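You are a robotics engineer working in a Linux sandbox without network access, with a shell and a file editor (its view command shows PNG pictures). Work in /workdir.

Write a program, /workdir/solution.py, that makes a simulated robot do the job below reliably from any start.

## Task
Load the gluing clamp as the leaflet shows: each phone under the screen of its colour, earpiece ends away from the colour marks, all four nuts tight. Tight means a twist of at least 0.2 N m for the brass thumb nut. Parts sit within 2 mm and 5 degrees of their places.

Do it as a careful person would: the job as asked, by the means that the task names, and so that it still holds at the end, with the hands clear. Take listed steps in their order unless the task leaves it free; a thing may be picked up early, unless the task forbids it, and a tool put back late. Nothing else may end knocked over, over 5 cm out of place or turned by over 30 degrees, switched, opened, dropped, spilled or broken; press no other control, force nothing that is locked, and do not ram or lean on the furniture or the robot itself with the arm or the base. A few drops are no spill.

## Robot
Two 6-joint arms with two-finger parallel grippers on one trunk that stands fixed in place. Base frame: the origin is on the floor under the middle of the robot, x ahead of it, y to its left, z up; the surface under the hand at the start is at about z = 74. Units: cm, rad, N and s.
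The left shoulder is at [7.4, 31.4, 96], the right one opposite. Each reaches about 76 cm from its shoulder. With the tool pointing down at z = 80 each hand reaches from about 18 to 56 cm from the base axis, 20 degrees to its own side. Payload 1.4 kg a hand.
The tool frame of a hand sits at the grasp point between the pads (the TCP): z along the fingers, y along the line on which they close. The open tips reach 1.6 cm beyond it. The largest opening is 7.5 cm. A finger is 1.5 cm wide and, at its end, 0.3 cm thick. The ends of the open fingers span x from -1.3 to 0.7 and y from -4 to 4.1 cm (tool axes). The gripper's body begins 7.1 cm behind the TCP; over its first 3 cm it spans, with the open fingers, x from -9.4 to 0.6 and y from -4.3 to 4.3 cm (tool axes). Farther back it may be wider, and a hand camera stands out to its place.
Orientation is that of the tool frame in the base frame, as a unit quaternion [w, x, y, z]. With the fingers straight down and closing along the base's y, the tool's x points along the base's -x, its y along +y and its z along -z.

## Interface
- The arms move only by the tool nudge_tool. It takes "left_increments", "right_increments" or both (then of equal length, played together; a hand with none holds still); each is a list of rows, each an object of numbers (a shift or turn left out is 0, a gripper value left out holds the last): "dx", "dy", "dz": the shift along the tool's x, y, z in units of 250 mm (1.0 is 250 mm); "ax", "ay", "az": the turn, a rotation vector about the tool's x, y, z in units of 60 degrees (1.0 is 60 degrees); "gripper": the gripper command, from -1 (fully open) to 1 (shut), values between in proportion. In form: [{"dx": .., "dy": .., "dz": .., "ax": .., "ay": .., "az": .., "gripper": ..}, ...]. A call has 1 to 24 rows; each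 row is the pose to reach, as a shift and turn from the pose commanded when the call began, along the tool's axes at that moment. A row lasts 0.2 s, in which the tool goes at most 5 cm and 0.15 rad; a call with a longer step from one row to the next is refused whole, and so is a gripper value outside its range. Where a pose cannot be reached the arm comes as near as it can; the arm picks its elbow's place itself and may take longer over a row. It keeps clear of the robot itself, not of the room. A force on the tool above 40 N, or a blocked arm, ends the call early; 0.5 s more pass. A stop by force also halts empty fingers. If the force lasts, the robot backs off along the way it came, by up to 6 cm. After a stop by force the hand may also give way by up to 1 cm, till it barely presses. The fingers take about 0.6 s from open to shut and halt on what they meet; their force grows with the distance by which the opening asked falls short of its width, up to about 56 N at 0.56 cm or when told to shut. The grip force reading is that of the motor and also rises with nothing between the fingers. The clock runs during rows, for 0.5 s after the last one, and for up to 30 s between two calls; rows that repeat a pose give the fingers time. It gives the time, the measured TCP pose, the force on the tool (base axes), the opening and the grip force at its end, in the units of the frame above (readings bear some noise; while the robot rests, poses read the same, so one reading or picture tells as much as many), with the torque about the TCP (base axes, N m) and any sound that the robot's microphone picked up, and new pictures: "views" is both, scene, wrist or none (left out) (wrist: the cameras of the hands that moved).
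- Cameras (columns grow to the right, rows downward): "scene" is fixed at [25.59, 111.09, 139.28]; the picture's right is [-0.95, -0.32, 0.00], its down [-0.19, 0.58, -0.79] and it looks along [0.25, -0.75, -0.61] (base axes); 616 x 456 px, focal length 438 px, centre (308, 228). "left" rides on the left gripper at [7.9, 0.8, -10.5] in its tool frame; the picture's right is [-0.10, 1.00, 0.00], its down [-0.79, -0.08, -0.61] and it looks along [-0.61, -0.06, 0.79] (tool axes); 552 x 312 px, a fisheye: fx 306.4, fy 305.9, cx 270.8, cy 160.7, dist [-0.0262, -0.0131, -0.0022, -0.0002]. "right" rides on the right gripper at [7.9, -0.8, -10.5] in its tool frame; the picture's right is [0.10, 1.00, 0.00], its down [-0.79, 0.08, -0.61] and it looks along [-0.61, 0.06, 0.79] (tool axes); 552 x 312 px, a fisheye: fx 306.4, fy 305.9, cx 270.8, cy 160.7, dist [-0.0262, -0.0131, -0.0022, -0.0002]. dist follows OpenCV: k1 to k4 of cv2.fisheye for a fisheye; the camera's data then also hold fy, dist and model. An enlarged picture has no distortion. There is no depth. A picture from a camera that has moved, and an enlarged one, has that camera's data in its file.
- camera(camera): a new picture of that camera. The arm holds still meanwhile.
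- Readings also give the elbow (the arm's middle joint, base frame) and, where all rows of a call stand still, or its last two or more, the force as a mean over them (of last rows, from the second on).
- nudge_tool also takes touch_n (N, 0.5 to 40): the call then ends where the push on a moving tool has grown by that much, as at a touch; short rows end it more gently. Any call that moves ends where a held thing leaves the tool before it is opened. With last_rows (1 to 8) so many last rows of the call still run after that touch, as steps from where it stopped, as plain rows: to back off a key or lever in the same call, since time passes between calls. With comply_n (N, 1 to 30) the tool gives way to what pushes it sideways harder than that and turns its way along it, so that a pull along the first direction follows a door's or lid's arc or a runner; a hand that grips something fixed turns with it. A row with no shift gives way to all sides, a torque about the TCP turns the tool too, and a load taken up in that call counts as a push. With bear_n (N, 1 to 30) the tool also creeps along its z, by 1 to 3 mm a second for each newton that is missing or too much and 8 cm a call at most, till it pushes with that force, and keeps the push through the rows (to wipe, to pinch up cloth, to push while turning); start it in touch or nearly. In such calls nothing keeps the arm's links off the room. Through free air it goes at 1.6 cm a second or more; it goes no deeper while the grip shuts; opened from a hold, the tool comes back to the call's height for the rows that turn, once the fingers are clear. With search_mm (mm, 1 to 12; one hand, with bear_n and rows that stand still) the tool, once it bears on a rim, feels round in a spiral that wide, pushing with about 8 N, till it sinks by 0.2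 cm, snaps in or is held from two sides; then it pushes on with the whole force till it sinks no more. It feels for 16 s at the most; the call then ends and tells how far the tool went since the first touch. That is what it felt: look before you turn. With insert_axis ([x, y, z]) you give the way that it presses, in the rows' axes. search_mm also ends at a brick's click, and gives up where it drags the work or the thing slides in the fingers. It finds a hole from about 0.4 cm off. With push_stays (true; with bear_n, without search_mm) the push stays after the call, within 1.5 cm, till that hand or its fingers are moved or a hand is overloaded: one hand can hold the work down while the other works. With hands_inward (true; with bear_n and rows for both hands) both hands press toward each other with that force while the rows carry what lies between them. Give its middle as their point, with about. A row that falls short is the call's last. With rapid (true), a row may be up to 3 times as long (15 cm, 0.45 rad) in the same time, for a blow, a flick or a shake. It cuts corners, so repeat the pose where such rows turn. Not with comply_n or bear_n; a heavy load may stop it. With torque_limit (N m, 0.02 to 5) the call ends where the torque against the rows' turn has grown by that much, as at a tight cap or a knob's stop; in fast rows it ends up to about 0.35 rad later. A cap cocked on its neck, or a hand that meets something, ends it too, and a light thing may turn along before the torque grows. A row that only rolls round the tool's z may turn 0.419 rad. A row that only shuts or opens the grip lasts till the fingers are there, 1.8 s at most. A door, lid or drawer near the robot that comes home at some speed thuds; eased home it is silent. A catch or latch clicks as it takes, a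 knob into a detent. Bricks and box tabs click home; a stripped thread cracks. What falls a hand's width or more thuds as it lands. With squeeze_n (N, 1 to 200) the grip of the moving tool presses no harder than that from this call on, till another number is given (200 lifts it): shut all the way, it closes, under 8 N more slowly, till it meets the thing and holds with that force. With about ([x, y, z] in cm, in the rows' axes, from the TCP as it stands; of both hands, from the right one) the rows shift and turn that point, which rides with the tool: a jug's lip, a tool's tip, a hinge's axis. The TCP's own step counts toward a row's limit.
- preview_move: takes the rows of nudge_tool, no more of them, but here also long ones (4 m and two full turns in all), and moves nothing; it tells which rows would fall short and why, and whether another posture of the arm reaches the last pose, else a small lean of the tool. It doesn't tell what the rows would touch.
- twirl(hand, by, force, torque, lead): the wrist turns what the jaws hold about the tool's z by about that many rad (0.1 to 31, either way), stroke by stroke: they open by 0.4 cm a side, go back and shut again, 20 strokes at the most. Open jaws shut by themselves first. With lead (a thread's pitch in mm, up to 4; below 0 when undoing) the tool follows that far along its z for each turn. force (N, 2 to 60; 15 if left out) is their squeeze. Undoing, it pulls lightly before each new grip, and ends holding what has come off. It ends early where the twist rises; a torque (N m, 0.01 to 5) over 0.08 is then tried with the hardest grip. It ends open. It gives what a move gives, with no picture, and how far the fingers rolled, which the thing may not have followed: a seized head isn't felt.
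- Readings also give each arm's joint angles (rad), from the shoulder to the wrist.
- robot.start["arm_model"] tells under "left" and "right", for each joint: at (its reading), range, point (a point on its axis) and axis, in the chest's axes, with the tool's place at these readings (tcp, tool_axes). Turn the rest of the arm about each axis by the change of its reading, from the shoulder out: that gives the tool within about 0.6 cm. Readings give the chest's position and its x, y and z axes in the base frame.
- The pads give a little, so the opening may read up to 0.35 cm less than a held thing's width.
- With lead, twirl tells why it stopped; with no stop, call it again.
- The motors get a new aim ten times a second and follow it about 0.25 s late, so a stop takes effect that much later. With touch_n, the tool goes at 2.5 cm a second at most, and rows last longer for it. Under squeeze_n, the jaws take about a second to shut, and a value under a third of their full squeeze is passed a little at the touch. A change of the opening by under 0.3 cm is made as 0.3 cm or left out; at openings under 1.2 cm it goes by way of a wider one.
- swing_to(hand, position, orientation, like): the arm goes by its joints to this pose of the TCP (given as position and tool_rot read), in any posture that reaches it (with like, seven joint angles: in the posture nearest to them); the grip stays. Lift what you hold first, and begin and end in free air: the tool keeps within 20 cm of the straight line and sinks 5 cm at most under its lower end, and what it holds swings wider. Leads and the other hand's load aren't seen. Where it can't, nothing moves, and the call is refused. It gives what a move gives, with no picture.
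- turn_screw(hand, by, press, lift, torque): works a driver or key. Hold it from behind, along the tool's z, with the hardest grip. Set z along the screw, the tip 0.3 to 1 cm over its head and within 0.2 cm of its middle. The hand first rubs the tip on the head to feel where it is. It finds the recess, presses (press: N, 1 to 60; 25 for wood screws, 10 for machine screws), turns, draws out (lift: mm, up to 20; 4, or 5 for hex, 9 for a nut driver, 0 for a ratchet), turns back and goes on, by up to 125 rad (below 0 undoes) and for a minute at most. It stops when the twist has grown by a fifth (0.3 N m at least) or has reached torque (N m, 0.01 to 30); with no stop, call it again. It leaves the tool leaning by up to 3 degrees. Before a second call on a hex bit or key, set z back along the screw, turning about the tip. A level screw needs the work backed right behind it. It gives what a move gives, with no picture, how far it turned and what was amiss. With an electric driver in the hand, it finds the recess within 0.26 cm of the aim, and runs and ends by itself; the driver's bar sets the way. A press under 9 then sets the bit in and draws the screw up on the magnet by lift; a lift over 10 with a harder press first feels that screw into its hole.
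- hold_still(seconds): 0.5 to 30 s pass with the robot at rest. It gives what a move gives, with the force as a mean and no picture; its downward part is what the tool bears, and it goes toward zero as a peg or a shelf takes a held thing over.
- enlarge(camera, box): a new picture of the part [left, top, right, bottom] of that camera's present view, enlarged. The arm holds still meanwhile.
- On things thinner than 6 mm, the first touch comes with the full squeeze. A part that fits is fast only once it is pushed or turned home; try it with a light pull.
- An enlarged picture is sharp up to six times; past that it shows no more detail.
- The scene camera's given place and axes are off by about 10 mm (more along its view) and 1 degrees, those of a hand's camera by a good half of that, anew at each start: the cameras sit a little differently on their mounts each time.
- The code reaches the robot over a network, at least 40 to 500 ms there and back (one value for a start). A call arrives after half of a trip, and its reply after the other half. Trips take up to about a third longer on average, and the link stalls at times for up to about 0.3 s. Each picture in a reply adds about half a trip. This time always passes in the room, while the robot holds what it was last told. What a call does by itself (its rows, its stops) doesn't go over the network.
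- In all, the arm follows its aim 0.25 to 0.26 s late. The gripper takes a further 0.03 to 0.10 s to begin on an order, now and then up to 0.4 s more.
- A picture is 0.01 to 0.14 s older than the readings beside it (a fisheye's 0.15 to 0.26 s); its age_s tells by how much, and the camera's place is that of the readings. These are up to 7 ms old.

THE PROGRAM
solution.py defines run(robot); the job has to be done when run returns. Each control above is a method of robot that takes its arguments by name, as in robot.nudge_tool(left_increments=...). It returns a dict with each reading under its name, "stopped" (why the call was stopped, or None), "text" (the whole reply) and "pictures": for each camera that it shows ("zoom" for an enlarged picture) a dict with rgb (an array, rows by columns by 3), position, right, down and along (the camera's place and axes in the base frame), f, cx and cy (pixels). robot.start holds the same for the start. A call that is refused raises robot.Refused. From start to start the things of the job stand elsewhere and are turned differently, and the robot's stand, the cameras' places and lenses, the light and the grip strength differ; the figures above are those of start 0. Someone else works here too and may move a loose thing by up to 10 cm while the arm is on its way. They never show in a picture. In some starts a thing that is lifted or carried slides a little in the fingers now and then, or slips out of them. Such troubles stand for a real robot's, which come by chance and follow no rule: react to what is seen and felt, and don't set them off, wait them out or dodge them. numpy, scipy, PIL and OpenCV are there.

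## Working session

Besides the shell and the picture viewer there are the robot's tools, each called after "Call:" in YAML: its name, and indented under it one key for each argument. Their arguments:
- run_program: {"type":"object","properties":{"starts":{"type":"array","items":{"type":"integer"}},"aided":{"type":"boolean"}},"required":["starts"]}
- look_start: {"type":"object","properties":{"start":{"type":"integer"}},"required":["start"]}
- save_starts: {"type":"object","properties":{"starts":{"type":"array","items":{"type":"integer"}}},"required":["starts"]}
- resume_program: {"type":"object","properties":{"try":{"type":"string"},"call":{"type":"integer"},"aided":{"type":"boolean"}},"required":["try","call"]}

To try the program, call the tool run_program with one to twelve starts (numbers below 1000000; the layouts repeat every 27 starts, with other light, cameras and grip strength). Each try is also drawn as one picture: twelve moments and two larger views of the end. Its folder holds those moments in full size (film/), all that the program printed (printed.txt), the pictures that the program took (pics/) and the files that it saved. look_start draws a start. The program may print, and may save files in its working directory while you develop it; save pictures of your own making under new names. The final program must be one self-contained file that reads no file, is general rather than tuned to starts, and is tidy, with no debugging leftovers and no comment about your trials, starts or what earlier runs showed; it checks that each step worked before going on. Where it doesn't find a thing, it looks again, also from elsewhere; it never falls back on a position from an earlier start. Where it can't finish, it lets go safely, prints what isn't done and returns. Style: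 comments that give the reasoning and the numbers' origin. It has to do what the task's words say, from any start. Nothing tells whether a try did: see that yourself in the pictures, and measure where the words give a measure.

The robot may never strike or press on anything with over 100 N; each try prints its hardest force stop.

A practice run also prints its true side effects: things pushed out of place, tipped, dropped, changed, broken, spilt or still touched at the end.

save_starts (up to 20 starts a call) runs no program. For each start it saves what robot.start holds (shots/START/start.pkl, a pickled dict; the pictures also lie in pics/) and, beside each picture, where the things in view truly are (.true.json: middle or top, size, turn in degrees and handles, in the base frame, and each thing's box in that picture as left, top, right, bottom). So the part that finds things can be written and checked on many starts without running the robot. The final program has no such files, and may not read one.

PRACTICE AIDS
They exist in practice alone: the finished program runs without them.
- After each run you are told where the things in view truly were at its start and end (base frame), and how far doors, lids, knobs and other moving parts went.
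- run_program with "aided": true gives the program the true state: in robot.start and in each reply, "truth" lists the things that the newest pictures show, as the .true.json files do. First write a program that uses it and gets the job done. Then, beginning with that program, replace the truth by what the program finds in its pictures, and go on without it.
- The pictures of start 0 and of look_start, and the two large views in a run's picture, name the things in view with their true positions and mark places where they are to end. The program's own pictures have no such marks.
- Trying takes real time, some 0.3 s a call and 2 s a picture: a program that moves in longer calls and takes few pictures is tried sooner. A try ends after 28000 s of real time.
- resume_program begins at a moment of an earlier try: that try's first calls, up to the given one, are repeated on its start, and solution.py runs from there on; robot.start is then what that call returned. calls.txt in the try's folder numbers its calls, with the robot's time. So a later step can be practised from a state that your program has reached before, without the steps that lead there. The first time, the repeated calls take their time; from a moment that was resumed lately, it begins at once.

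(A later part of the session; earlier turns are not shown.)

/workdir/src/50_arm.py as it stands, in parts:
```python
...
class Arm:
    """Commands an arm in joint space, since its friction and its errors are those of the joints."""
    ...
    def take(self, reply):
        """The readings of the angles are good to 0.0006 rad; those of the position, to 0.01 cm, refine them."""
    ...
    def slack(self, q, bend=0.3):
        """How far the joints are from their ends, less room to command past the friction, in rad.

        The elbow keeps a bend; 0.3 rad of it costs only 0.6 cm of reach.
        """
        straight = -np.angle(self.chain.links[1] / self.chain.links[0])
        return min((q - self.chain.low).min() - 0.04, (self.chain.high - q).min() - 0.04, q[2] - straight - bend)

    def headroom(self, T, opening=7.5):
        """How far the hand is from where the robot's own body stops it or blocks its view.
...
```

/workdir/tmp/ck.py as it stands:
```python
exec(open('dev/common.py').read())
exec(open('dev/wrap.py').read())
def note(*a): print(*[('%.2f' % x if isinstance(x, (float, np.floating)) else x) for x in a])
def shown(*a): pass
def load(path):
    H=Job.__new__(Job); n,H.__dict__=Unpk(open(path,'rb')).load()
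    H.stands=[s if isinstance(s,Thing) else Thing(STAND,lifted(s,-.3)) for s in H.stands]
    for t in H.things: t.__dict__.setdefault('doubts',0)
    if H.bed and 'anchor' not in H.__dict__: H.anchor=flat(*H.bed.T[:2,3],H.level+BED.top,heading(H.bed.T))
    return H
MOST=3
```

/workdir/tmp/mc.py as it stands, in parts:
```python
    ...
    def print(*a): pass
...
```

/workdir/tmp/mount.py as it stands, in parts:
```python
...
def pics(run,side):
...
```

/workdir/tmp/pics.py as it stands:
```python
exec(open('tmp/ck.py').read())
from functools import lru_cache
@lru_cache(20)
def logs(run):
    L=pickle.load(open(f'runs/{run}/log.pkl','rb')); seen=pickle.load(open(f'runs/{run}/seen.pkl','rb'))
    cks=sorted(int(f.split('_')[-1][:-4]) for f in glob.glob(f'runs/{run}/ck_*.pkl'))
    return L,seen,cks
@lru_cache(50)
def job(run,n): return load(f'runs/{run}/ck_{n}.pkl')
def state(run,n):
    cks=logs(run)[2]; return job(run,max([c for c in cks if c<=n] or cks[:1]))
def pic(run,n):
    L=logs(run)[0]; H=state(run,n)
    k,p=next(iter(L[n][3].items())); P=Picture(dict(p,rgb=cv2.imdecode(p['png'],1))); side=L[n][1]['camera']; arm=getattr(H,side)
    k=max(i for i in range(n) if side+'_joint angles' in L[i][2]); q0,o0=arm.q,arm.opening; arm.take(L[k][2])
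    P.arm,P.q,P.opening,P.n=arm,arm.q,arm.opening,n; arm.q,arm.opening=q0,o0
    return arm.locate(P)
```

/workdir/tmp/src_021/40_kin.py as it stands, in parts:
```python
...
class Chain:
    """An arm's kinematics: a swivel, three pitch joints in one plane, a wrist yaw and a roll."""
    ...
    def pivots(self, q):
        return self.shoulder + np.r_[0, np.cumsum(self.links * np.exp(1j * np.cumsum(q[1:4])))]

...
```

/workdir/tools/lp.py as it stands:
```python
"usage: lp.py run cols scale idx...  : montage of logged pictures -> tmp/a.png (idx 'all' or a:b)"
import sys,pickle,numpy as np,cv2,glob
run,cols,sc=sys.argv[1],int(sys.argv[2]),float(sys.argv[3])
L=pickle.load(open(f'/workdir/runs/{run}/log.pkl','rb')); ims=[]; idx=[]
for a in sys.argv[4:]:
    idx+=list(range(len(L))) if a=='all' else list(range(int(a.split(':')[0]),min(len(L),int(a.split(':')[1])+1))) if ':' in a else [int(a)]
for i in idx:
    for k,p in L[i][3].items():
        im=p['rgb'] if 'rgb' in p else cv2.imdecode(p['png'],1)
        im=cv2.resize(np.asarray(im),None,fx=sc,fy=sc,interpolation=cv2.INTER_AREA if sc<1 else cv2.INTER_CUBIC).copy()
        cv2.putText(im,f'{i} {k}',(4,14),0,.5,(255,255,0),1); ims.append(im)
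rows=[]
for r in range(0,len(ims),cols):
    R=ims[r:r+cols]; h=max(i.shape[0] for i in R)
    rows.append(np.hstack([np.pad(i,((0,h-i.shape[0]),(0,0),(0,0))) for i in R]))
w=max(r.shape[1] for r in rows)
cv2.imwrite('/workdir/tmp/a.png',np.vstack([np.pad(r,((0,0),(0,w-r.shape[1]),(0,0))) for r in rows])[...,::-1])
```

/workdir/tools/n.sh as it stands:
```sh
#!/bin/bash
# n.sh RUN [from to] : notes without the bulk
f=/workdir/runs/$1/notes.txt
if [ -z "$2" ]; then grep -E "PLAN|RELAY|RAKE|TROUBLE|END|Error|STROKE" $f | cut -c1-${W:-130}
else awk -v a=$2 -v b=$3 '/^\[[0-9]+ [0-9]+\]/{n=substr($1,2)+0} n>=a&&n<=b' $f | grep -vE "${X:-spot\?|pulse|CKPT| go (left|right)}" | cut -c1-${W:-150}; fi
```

View /workdir/tmp/a.png

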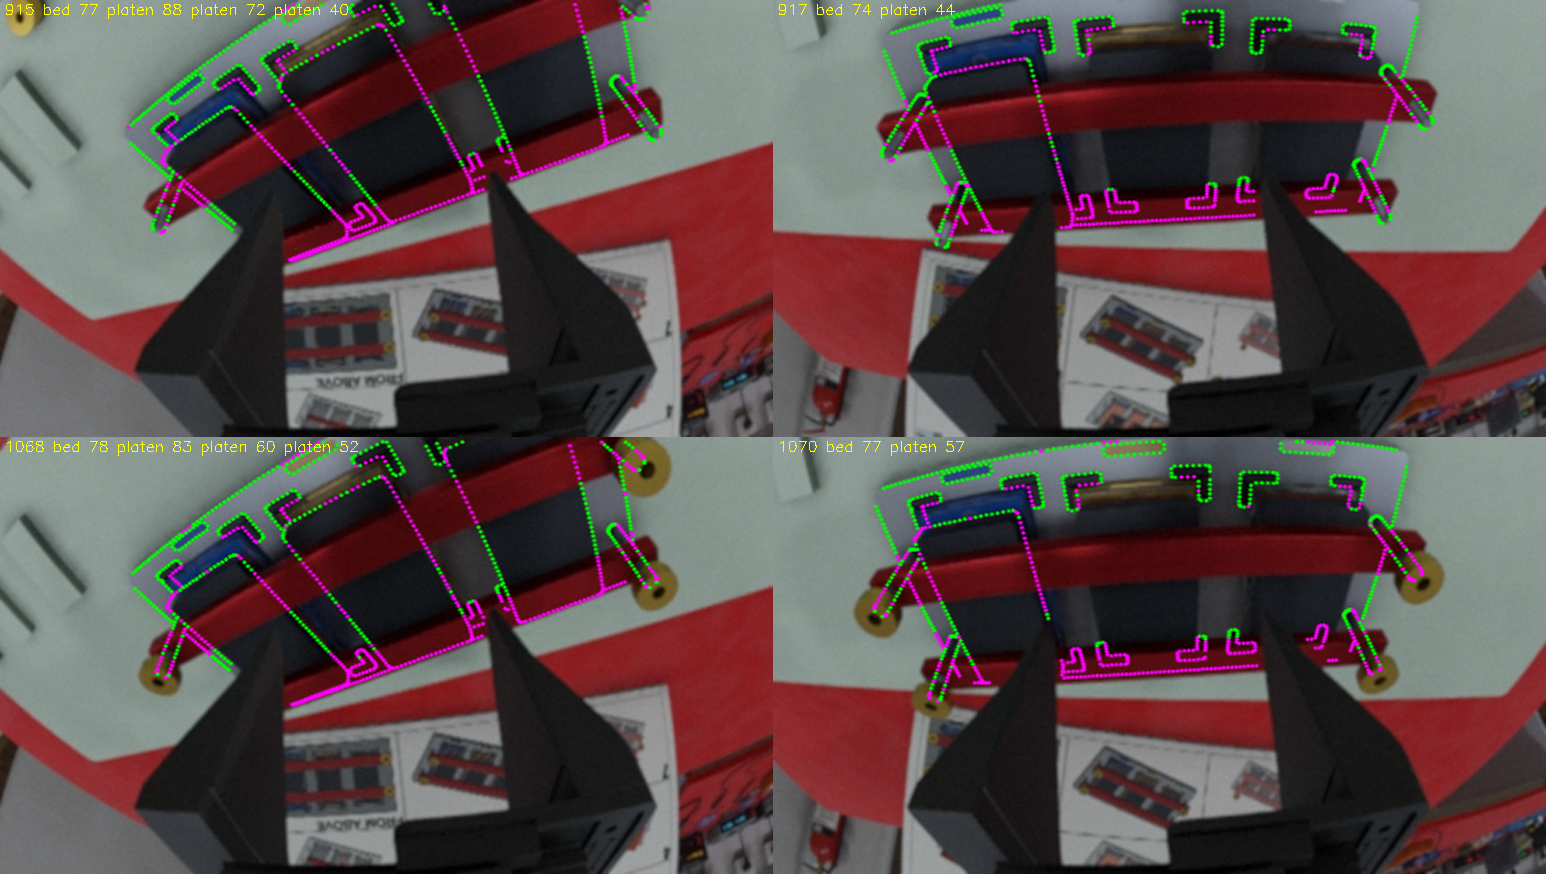

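```bash
cd /workdir && W=170 tools/n.sh 029_start30 | tail -32; cat runs/029_start30/printed.txt | cut -c1-200 | tail -30
```

```text
[497 1004] PLAN platen [37.94 -0.29 76.06] to [ 0.00 -8.40  2.52] hold [-1.40  0.00  1.00] 8.00 roll 0.25
[529 1061] PLAN bar [39.64 21.06 75.05] to [-3.60  0.00  3.52] hold [-2.65  0.00  0.87] 16.00 roll 0.30
[572 1144] PLAN bar [34.89 20.58 75.18] to [3.60 0.00 3.52] hold [-2.65  0.00  0.87] 16.00 roll 0.69
[619 1236] PLAN nut [31.17  6.05 75.20] to [ 3.60 13.30  5.70] hold [-0.49 -0.28  0.70] 8.00 roll 0.00
[622 1244] PLAN nut [30.72  5.89 75.75] to [ 3.60 13.30  5.70] hold [-0.57  0.00  0.70] 8.00 roll 0.00
[659 1312] PLAN nut [26.70 39.61 75.03] to [  3.60 -13.30   5.70] hold [-0.23 -0.84  0.62] 23.00 roll 0.00
[661 1318] PLAN nut [26.52 49.14 75.35] to [  3.60 -13.30   5.70] hold [-0.44 -0.76  0.62] 23.00 roll 0.00
[667 1334] TROUBLE the nut was not where it had been seen
[671 1342] PLAN nut [26.29 49.28 75.78] to [  3.60 -13.30   5.70] hold [ 0.23 -0.84  0.62] 23.00 roll 0.00
[723 1462] PLAN nut [27.02 51.44 74.74] to [-3.60 13.30  5.70] hold [-0.14 -0.14  0.75] 10.00 roll 0.00
[738 1498] TROUBLE the nut was not where it had been seen
[740 1503] RELAY left nut [26.34 29.25 75.32] to [38.29 20.81 75.40] -96.09 hold [0.62 0.00 0.60] 50.00
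[742 1509] PLAN nut [26.64 29.30 75.15] to [-3.60 13.30  5.70] hold [0.01 0.02 0.77] 20.00 roll 0.00
[744 1515] PLAN nut [26.70 29.55 75.17] to [-3.60 13.30  5.70] hold [-0.11 -0.20  0.75] 30.00 roll 0.00
[748 1528] TROUBLE the left arm stopped: ["row 1 (row 1: the arm would meet the robot's body; short by 0.9 cm and 0.052 rad)"]
[753 1538] PLAN nut [26.70 29.55 75.17] to [-3.60 13.30  5.70] hold [-0.11 -0.20  0.75] 30.00 roll 0.00
[757 1548] TROUBLE the left arm stopped: ["row 1 (row 1: the arm would meet the robot's body; short by 0.9 cm and 0.035 rad)"]
[761 1556] PLAN nut [26.70 29.55 75.17] to [-3.60 13.30  5.70] hold [-0.11 -0.20  0.75] 30.00 roll 0.00
[764 1565] TROUBLE the left arm stopped: ["row 1 (row 1: the arm would meet the robot's body; short by 0.9 cm and 0.035 rad)"]
[768 1573] PLAN nut [26.70 29.55 75.17] to [-3.60 13.30  5.70] hold [-0.11 -0.20  0.75] 30.00 roll 0.00
[771 1581] TROUBLE the left arm stopped: ["row 1 (row 1: the arm would meet the robot's body; short by 0.9 cm and 0.035 rad)"]
[775 1589] PLAN nut [26.70 29.55 75.17] to [-3.60 13.30  5.70] hold [-0.11 -0.20  0.75] 30.00 roll 0.00
[778 1598] TROUBLE the left arm stopped: ["row 1 (row 1: the arm would meet the robot's body; short by 0.9 cm and 0.035 rad)"]
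[782 1606] PLAN nut [26.70 29.55 75.17] to [-3.60 13.30  5.70] hold [-0.11 -0.20  0.75] 30.00 roll 0.00
[785 1614] TROUBLE the left arm stopped: ["row 1 (row 1: the arm would meet the robot's body; short by 0.9 cm and 0.035 rad)"]
[789 1622] PLAN nut [26.70 29.55 75.17] to [-3.60 13.30  5.70] hold [-0.11 -0.20  0.75] 30.00 roll 0.00
[792 1631] TROUBLE the left arm stopped: ["row 1 (row 1: the arm would meet the robot's body; short by 0.9 cm and 0.035 rad)"]
[796 1638] PLAN nut [26.70 29.55 75.17] to [-3.60 13.30  5.70] hold [-0.11 -0.20  0.75] 30.00 roll 0.00
[799 1647] TROUBLE the left arm stopped: ["row 1 (row 1: the arm would meet the robot's body; short by 0.9 cm and 0.035 rad)"]
[803 1655] PLAN nut [26.70 29.55 75.17] to [-3.60 13.30  5.70] hold [-0.11 -0.20  0.75] 30.00 roll 0.00
[806 1664] TROUBLE the left arm stopped: ["row 1 (row 1: the arm would meet the robot's body; short by 0.9 cm and 0.035 rad)"]
[809 1673] END real 2268 cpu 219
Trying again: the left arm stopped: stopped in row 11 (left hand): the held thing left the tool; the commanded pose is now the measured one
Trying again: the nut was not where it had been seen
Trying again: the nut was not where it had been seen
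Trying again: the left arm stopped: ["row 1 (row 1: the arm would meet the robot's body; short by 0.9 cm and 0.052 rad)"]
Trying again: the left arm stopped: ["row 1 (row 1: the arm would meet the robot's body; short by 0.9 cm and 0.035 rad)"]
Trying again: the left arm stopped: ["row 1 (row 1: the arm would meet the robot's body; short by 0.9 cm and 0.035 rad)"]
Trying again: the left arm stopped: ["row 1 (row 1: the arm would meet the robot's body; short by 0.9 cm and 0.035 rad)"]
Trying again: the left arm stopped: ["row 1 (row 1: the arm would meet the robot's body; short by 0.9 cm and 0.035 rad)"]
Trying again: the left arm stopped: ["row 1 (row 1: the arm would meet the robot's body; short by 0.9 cm and 0.035 rad)"]
Trying again: the left arm stopped: ["row 1 (row 1: the arm would meet the robot's body; short by 0.9 cm and 0.035 rad)"]
Trying again: the left arm stopped: ["row 1 (row 1: the arm would meet the robot's body; short by 0.9 cm and 0.035 rad)"]
Not done: the left arm stopped: ["row 1 (row 1: the arm would meet the robot's body; short by 0.9 cm and 0.035 rad)"]. Not in place: nut, nut; the nuts are not all tight.
```

```bash
cd /workdir && X="spot\?|pulse|CKPT|^  |stock|INSPECT" W=210 tools/n.sh 029_start30 723 757; python3 tools/ov.py 029_start30 3 1.0 659:669 724:750
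```

```text
[723 1462] go left [0.47 0.69 1.43 0.39 1.65 0.06] miss [-0.06 -0.47 -0.64 -0.26 -0.07 -0.04] [ 0.47 -0.18  0.84]
[723 1462] direct cost 0.59
[723 1462] PLAN nut [27.02 51.44 74.74] to [-3.60 13.30  5.70] hold [-0.14 -0.14  0.75] 10.00 roll 0.00
[725 1469] go left [-0.77  0.28  2.29  0.31  1.55 -0.02] miss [-0.36 -0.66  0.33 -0.27 -0.17 -0.29] [-0.07  0.15  0.20]
[727 1474] go left [-0.73  0.32  1.99  0.82  1.58 -0.28] miss [-0.14 -0.27 -0.50  0.26  0.05  0.02] [0.13 0.23 0.30]
[729 1478] go left [-0.79  0.33  1.99  0.82  1.58  0.36] miss [-0.30 -0.22 -0.10 -0.07 -0.06 -0.17] [-0.02  0.20  0.12]
[731 1481] go left [-0.77  0.15  1.98  1.01  1.58  0.03] miss [-0.06 -0.25 -0.18  0.09  0.08  0.11] [0.03 0.09 0.17]
[733 1486] go left [-0.74  0.11  1.96  1.08  1.58  0.93] miss [ 0.13 -0.14  0.11 -0.28 -0.02  0.07] [ 0.09 -0.00  0.00]
[735 1492] go left [-0.79  0.12  1.94  1.07  1.58 -0.86] miss [ 0.09 -0.48  0.16 -0.36  0.16  0.11] [0.06 0.06 0.14]
[737 1498] go left [-0.79  0.33  1.99  0.82  1.58  0.36] miss [-0.10 -0.35 -0.00 -0.23 -0.03  0.01] [0.08 0.15 0.14]
[738 1498] TROUBLE the nut was not where it had been seen
[739 1503] go left [0.23 0.88 0.96 1.29 1.58 0.04] miss [ 0.06 -0.04 -0.42 -0.07  0.04 -0.03] [ 0.20 -0.08  0.17]
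[740 1503]   bed 0.78 756 [ 0.05  0.03 -0.02  0.00  0.02 -0.01] [0.01 0.01 0.02] [ 0.09 -0.04 -0.00 -0.00  0.00  0.00]
[740 1503] direct cost inf
[740 1503] RELAY left nut [26.34 29.25 75.32] to [38.29 20.81 75.40] -96.09 hold [0.62 0.00 0.60] 50.00
[741 1509] go left [0.18 0.24 2.35 0.62 1.73 0.21] miss [-0.16 -0.34  0.32  0.03 -0.23  0.03] [-0.16  0.01  0.04]
[742 1509]   spot nut 0.86 0.99 1.00 108 [ 0.31  0.04 -0.17  0.03  0.39  0.12]
[742 1509] direct cost 0.96
[742 1509] PLAN nut [26.64 29.30 75.15] to [-3.60 13.30  5.70] hold [0.01 0.02 0.77] 20.00 roll 0.00
[743 1515] go left [-0.21 -0.05  2.71  0.27  1.43  0.83] miss [-0.20  0.36 -0.29  0.37  0.22 -0.07] [-0.05  0.12 -0.05]
[744 1515]   spot nut 0.83 1.00 1.00 106 [ 0.06  0.25  0.03  0.23 -0.15  0.05]
[744 1515] direct cost 1.37
[744 1515] PLAN nut [26.70 29.55 75.17] to [-3.60 13.30  5.70] hold [-0.11 -0.20  0.75] 30.00 roll 0.00
[748 1528] TROUBLE the left arm stopped: ["row 1 (row 1: the arm would meet the robot's body; short by 0.9 cm and 0.052 rad)"]
[750 1535] go left [0.23 0.88 0.96 1.29 1.58 0.04] miss [-0.21 -0.25  0.10 -0.98  0.13 -0.20] [0.43 0.13 0.06]
[751 1535]   bed 0.77 738 [ 0.14  0.21 -0.02 -0.00  0.02  0.00] [0.01 0.01 0.02] [ 0.09  0.18 -0.00 -0.01 -0.00  0.01]
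[752 1538] go left [0.21 0.87 0.98 1.29 1.58 0.46] miss [-0.05  0.12  0.46 -0.25 -0.21  0.04] [-0.11 -0.01 -0.26]
[753 1538]   bed 0.78 805 [0.07 0.25 0.14 0.00 0.01 0.00] [0.01 0.01 0.01] [-0.07  0.03  0.15 -0.00 -0.00  0.00]
[753 1538] direct cost 1.37
[753 1538] PLAN nut [26.70 29.55 75.17] to [-3.60 13.30  5.70] hold [-0.11 -0.20  0.75] 30.00 roll 0.00
[757 1548] TROUBLE the left arm stopped: ["row 1 (row 1: the arm would meet the robot's body; short by 0.9 cm and 0.035 rad)"]
```

View /workdir/tmp/a.png

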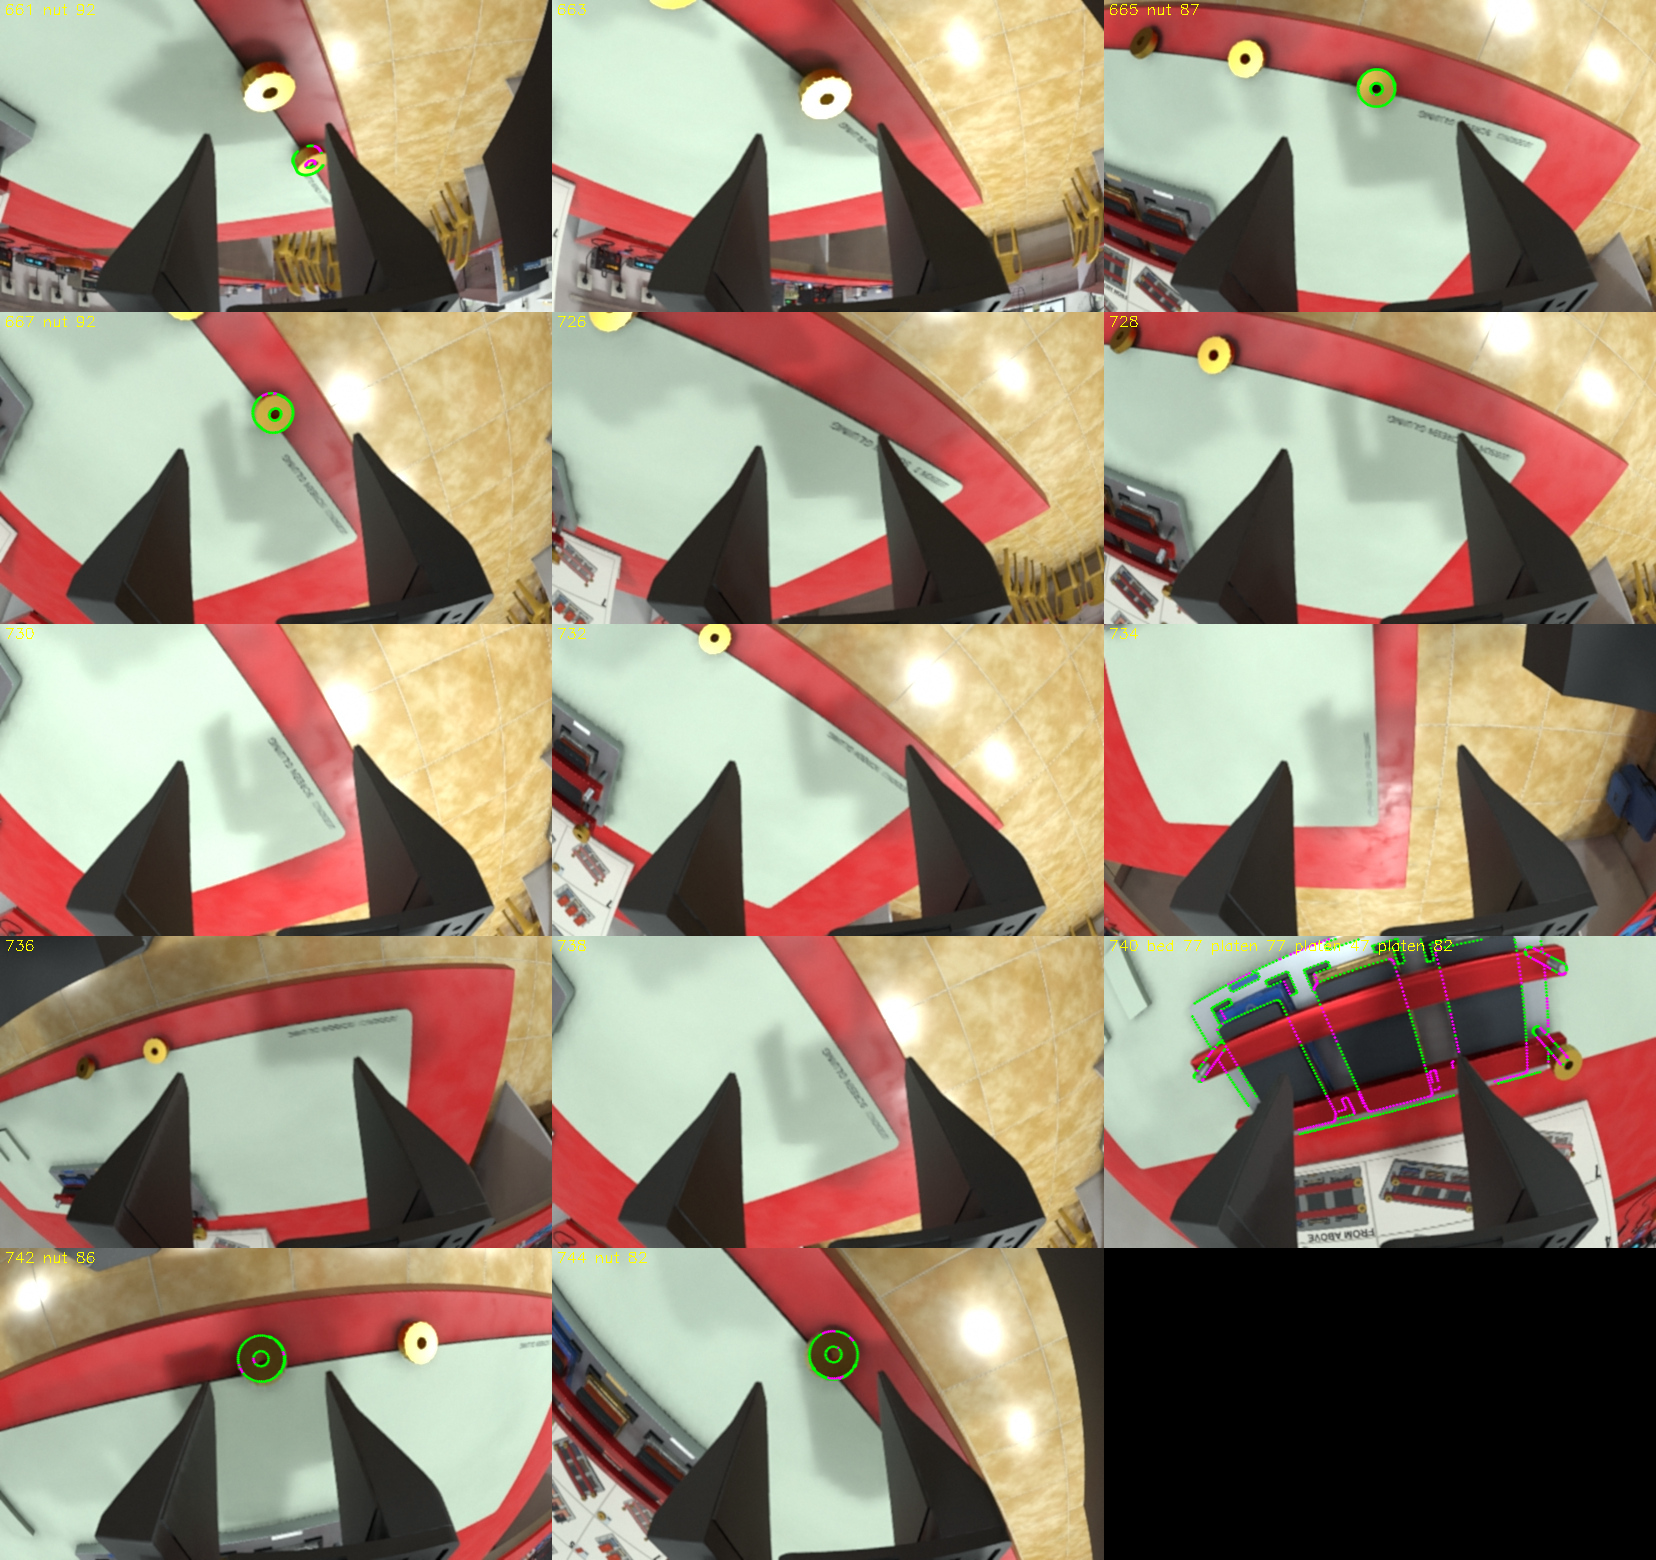

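```bash
cd /workdir && cat > tmp/t1.py <<'E'
exec(open('tmp/pics.py').read())
run='029_start30'
L=logs(run)[0]
for n,uv in ((661,(270,92)),(663,(274,98)),(728,(110,43)),(732,(162,14)),(736,(154,115)),(742,(421,95))):
    p=pic(run,n); u,v=uv
    print(n,'mat',p.mat,[p.rgb[v+dv,u+du] for du,dv in ((-9,0),(9,0),(0,-9),(0,9))])
H=state(run,753); arm=H.left
for i in range(744,758):
    n,k,r,_=L[i]
    if 'left_position' in r: print(i,n,len(k.get('left_increments',[])),r['left_position'],r['left_joint angles'],r['left_opening'],[v for kk,v in r.items() if 'reach' in kk])
for i in (747,748,757):
    arm.take(L[i][2]); print(i,arm.q,arm.headroom(arm.T,5.0),arm.slack(arm.q))
print(arm.chain.low,arm.chain.high)
E
python3 tmp/t1.py; W=170 tools/n.sh 029_start32 | tail -22;  W=170 tools/n.sh 029_start38 | tail -24
```

```text
661 mat [187.00 207.00 188.00] [array([255, 255, 230], dtype=uint8), array([253, 255, 173], dtype=uint8), array([254, 255, 199], dtype=uint8), array([251, 252, 218], dtype=uint8)]
663 mat [187.00 207.00 188.00] [array([254, 255, 250], dtype=uint8), array([255, 255, 249], dtype=uint8), array([255, 255, 255], dtype=uint8), array([253, 254, 252], dtype=uint8)]
728 mat [187.00 207.00 188.00] [array([255, 223,  96], dtype=uint8), array([253, 249, 107], dtype=uint8), array([253, 222,  93], dtype=uint8), array([255, 251, 108], dtype=uint8)]
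732 mat [187.00 207.00 188.00] [array([251, 253, 164], dtype=uint8), array([255, 255, 149], dtype=uint8), array([254, 254, 136], dtype=uint8), array([254, 253, 185], dtype=uint8)]
736 mat [187.00 207.00 188.00] [array([217, 186,  83], dtype=uint8), array([244, 213,  92], dtype=uint8), array([221, 191,  80], dtype=uint8), array([229, 200,  85], dtype=uint8)]
742 mat [187.00 207.00 188.00] [array([254, 255, 189], dtype=uint8), array([255, 254, 243], dtype=uint8), array([255, 255, 197], dtype=uint8), array([255, 255, 219], dtype=uint8)]
745 nudge_tool 24 [25.89, 27.57, 84.79] [0.567, 0.368, 0.0, 2.194, 0.946, 2.147, 0.115] 5.0 []
746 nudge_tool 22 [25.53, 27.85, 84.95] [0.951, 0.604, 0.0, 2.409, 0.815, 2.557, -0.323] 5.0 ["row 12 (row 12: the arm would meet the robot's body; short by 0.0 cm and 0.07 rad)"]
747 swing_to 0 [25.61, 27.89, 84.95] [0.948, 0.604, 0.0, 2.41, 0.81, 2.562, -0.332] 5.0 []
748 nudge_tool 6 [25.6, 27.84, 84.94] [0.951, 0.604, 0.0, 2.41, 0.81, 2.562, -0.332] 5.0 ["row 1 (row 1: the arm would meet the robot's body; short by 0.9 cm and 0.052 rad)"]
749 swing_to 0 [25.61, 27.87, 84.95] [0.949, 0.604, 0.0, 2.41, 0.81, 2.562, -0.332] 5.0 []
750 nudge_tool 24 [48.7, 20.39, 87.98] [0.222, 0.88, 0.0, 0.96, 1.276, 1.583, 0.035] 7.5 []
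752 nudge_tool 8 [48.23, 19.26, 87.62] [0.206, 0.876, 0.0, 0.983, 1.283, 1.574, 0.457] 7.5 []
754 nudge_tool 24 [27.81, 27.18, 84.99] [0.887, 0.602, 0.0, 2.349, 0.787, 2.581, -0.454] 5.0 []
755 nudge_tool 10 [27.29, 27.36, 84.81] [0.923, 0.625, 0.0, 2.395, 0.752, 2.616, -0.471] 5.0 ["row 1 (row 1: the arm would meet the robot's body; short by 0.3 cm and 0.035 rad)"]
756 swing_to 0 [27.36, 27.32, 84.81] [0.923, 0.625, 0.0, 2.396, 0.745, 2.62, -0.475] 5.0 []
757 nudge_tool 6 [27.32, 27.35, 84.8] [0.923, 0.625, 0.0, 2.398, 0.745, 2.62, -0.475] 5.0 ["row 1 (row 1: the arm would meet the robot's body; short by 0.9 cm and 0.035 rad)"]
747 [ 0.95  0.60  2.41  0.81  2.56 -0.33] 2.6050076442924914 0.5051850351350473
748 [ 0.95  0.60  2.41  0.81  2.56 -0.33] 2.592102008581987 0.505230247003849
757 [ 0.92  0.63  2.40  0.74  2.62 -0.47] 3.6818755247683606 0.4468370682296459
[-2.58 -1.54  0.03 -1.54  0.03 -2.06] [3.02 2.06 3.05 1.54 3.11 2.06]
[105 306] PLAN gold phone [33.75 36.32 74.92] to [0.00 0.00 0.62] hold [-1.15  0.00  1.18] 0.00 roll 0.00
[140 376] PLAN white phone [33.42 45.56 74.84] to [0.00 8.40 0.62] hold [-1.40  0.00  1.18] 8.00 roll 0.18
[166 415] PLAN blue phone [27.51 57.49 75.17] to [ 0.00 -8.40  0.62] hold [-1.15  0.00  1.15] 16.00 roll 0.20
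[198 470] PLAN white screen [33.67 -5.97 75.50] to [0.00 8.40 0.92] hold [-1.65  0.00  1.50] 0.00 roll 0.20
[252 536] PLAN blue screen [ 32.22 -15.90  75.56] to [ 0.00 -8.40  0.92] hold [-1.15  0.00  1.47] 16.00 roll 0.17
[255 542] PLAN blue screen [ 33.64 -15.06  75.72] to [ 0.00 -8.40  0.92] hold [-1.15  0.00  1.47] 16.00 roll 0.17
[348 767] TROUBLE a screen is not found
[414 962] TROUBLE a screen is not found
[478 1149] TROUBLE a screen is not found
[543 1337] TROUBLE a screen is not found
[606 1522] TROUBLE a screen is not found
[670 1713] TROUBLE a screen is not found
[735 1902] TROUBLE a screen is not found
[801 2095] TROUBLE a screen is not found
[865 2286] TROUBLE a screen is not found
[932 2472] TROUBLE a screen is not found
[996 2657] TROUBLE a screen is not found
[997 2664] END real 3555 cpu 1015
[388 783] PLAN platen [52.99  8.27 75.02] to [0.00 8.40 2.52] hold [-1.90  0.00  1.00] 8.00 roll 0.18
[421 837] PLAN platen [57.29 -0.74 74.97] to [0.00 0.00 2.52] hold [ 2.04 -0.00  0.85] 29.00 roll 0.06
[472 920] RELAY right platen [ 52.34 -19.36  74.93] to [36.69  8.46 76.11] 149.45 hold [ 1.65 -0.00  1.00] 0.00
[494 964] PLAN platen [36.80  8.45 76.35] to [ 0.00 -8.40  2.52] hold [ 1.15 -0.00  1.00] 0.00 roll 0.19
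[565 1073] PLAN bar [39.44 29.46 75.17] to [-3.60  0.00  3.52] hold [2.65 0.00 0.87] 16.00 roll 0.04
[603 1136] PLAN bar [34.49 29.40 75.39] to [3.60 0.00 3.52] hold [2.65 0.00 0.87] 16.00 roll 0.95
[607 1143] TROUBLE the bar does not lie between the fingers as planned
[611 1153] PLAN bar [34.66 29.80 75.44] to [3.60 0.00 3.52] hold [-2.65  0.00  0.87] 16.00 roll 0.95
[679 1279] PLAN nut [29.16 29.18 75.76] to [ 3.60 13.30  5.70] hold [-0.52 -0.52  0.67] 16.00 roll 0.00
[708 1326] PLAN nut [28.94 14.51 75.83] to [  3.60 -13.30   5.70] hold [-0.52 -0.52  0.67] 16.00 roll 0.00
[736 1374] PLAN nut [28.34 23.59 75.46] to [-3.60 13.30  5.70] hold [-0.35 -0.20  0.70] 0.00 roll 0.00
[765 1422] PLAN nut [26.75 40.74 75.44] to [ -3.60 -13.30   5.70] hold [-0.40  0.00  0.70] 0.00 roll 0.00
[776 1442] TROUBLE the left arm stopped: stopped in row 7 (left hand): the held thing left the tool; the commanded pose is now the measured one
[864 1644] TROUBLE a nut is not found
[935 1806] TROUBLE a nut is not found
[1010 1978] TROUBLE a nut is not found
[1081 2144] TROUBLE a nut is not found
[1154 2311] TROUBLE a nut is not found
[1228 2480] TROUBLE a nut is not found
[1298 2636] TROUBLE a nut is not found
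[1365 2788] TROUBLE a nut is not found
[1436 2948] TROUBLE a nut is not found
[1511 3127] TROUBLE a nut is not found
[1512 3133] END real 3591 cpu 428
```

```bash
cd /workdir && cat > tmp/t2.py <<'E'
exec(open('tmp/pics.py').read())
import collections
rows=[]; low=[]
for run in sorted(glob.glob('runs/02[4-9]_start*')):
    try: L=pickle.load(open(run+'/log.pkl','rb'))
    except Exception: continue
    start=dict(L[0][2]); ch={s:Chain(start,s) for s in ('left','right')}
    class R: pass
    r=R(); r.start=dict(start,pictures={k:dict(p,rgb=None) for k,p in L[0][3].items()})
    arms={s:Arm(r,s) for s in ch}
    for i,(n,k,rep,_) in enumerate(L):
        if n!='nudge_tool' or 'left_position' not in rep: continue
        side='left' if 'left_increments' in k else 'right'; a=arms[side]; a.take(rep)
        txt=str([v for kk,v in rep.items() if 'reach' in kk]); w=a.chain.pivots(a.q)
        if 'body' in txt: print(run[5:],i,side,a.q,'head %.1f'%a.headroom(a.T,a.opening),'wrist r %.1f z %.1f'%(w[3].imag,w[3].real),'pitch r %.1f z %.1f'%(w[2].imag,w[2].real),txt[-42:])
        else: low.append((w[3].imag,w[3].real,w[2].imag,w[2].real,*a.q))
low=np.array(low); print(low[np.argsort(low[:,0])[:12]]); print(a.chain.shoulder,a.chain.links,a.chain.hand)
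E
timeout 500 python3 tmp/t2.py
```

```text
Traceback (most recent call last):
  File "/workdir/tmp/t2.py", line 10, in <module>
    arms={s:Arm(r,s) for s in ch}
            ~~~^^^^^
  File "/workdir/src/50_arm.py", line 35, in __init__
    self.mount = self.given_mount = inv(self.T) @ camera_pose(robot.start['pictures'][side])
                                                              ~~~~~~~~~~~~~~~~~~~~~~~^^^^^^
KeyError: 'left'
```

```bash
cd /workdir && python3 tools/lp.py 029_start32 4 0.7 1:22 256:290
```

```text
(no output)
```

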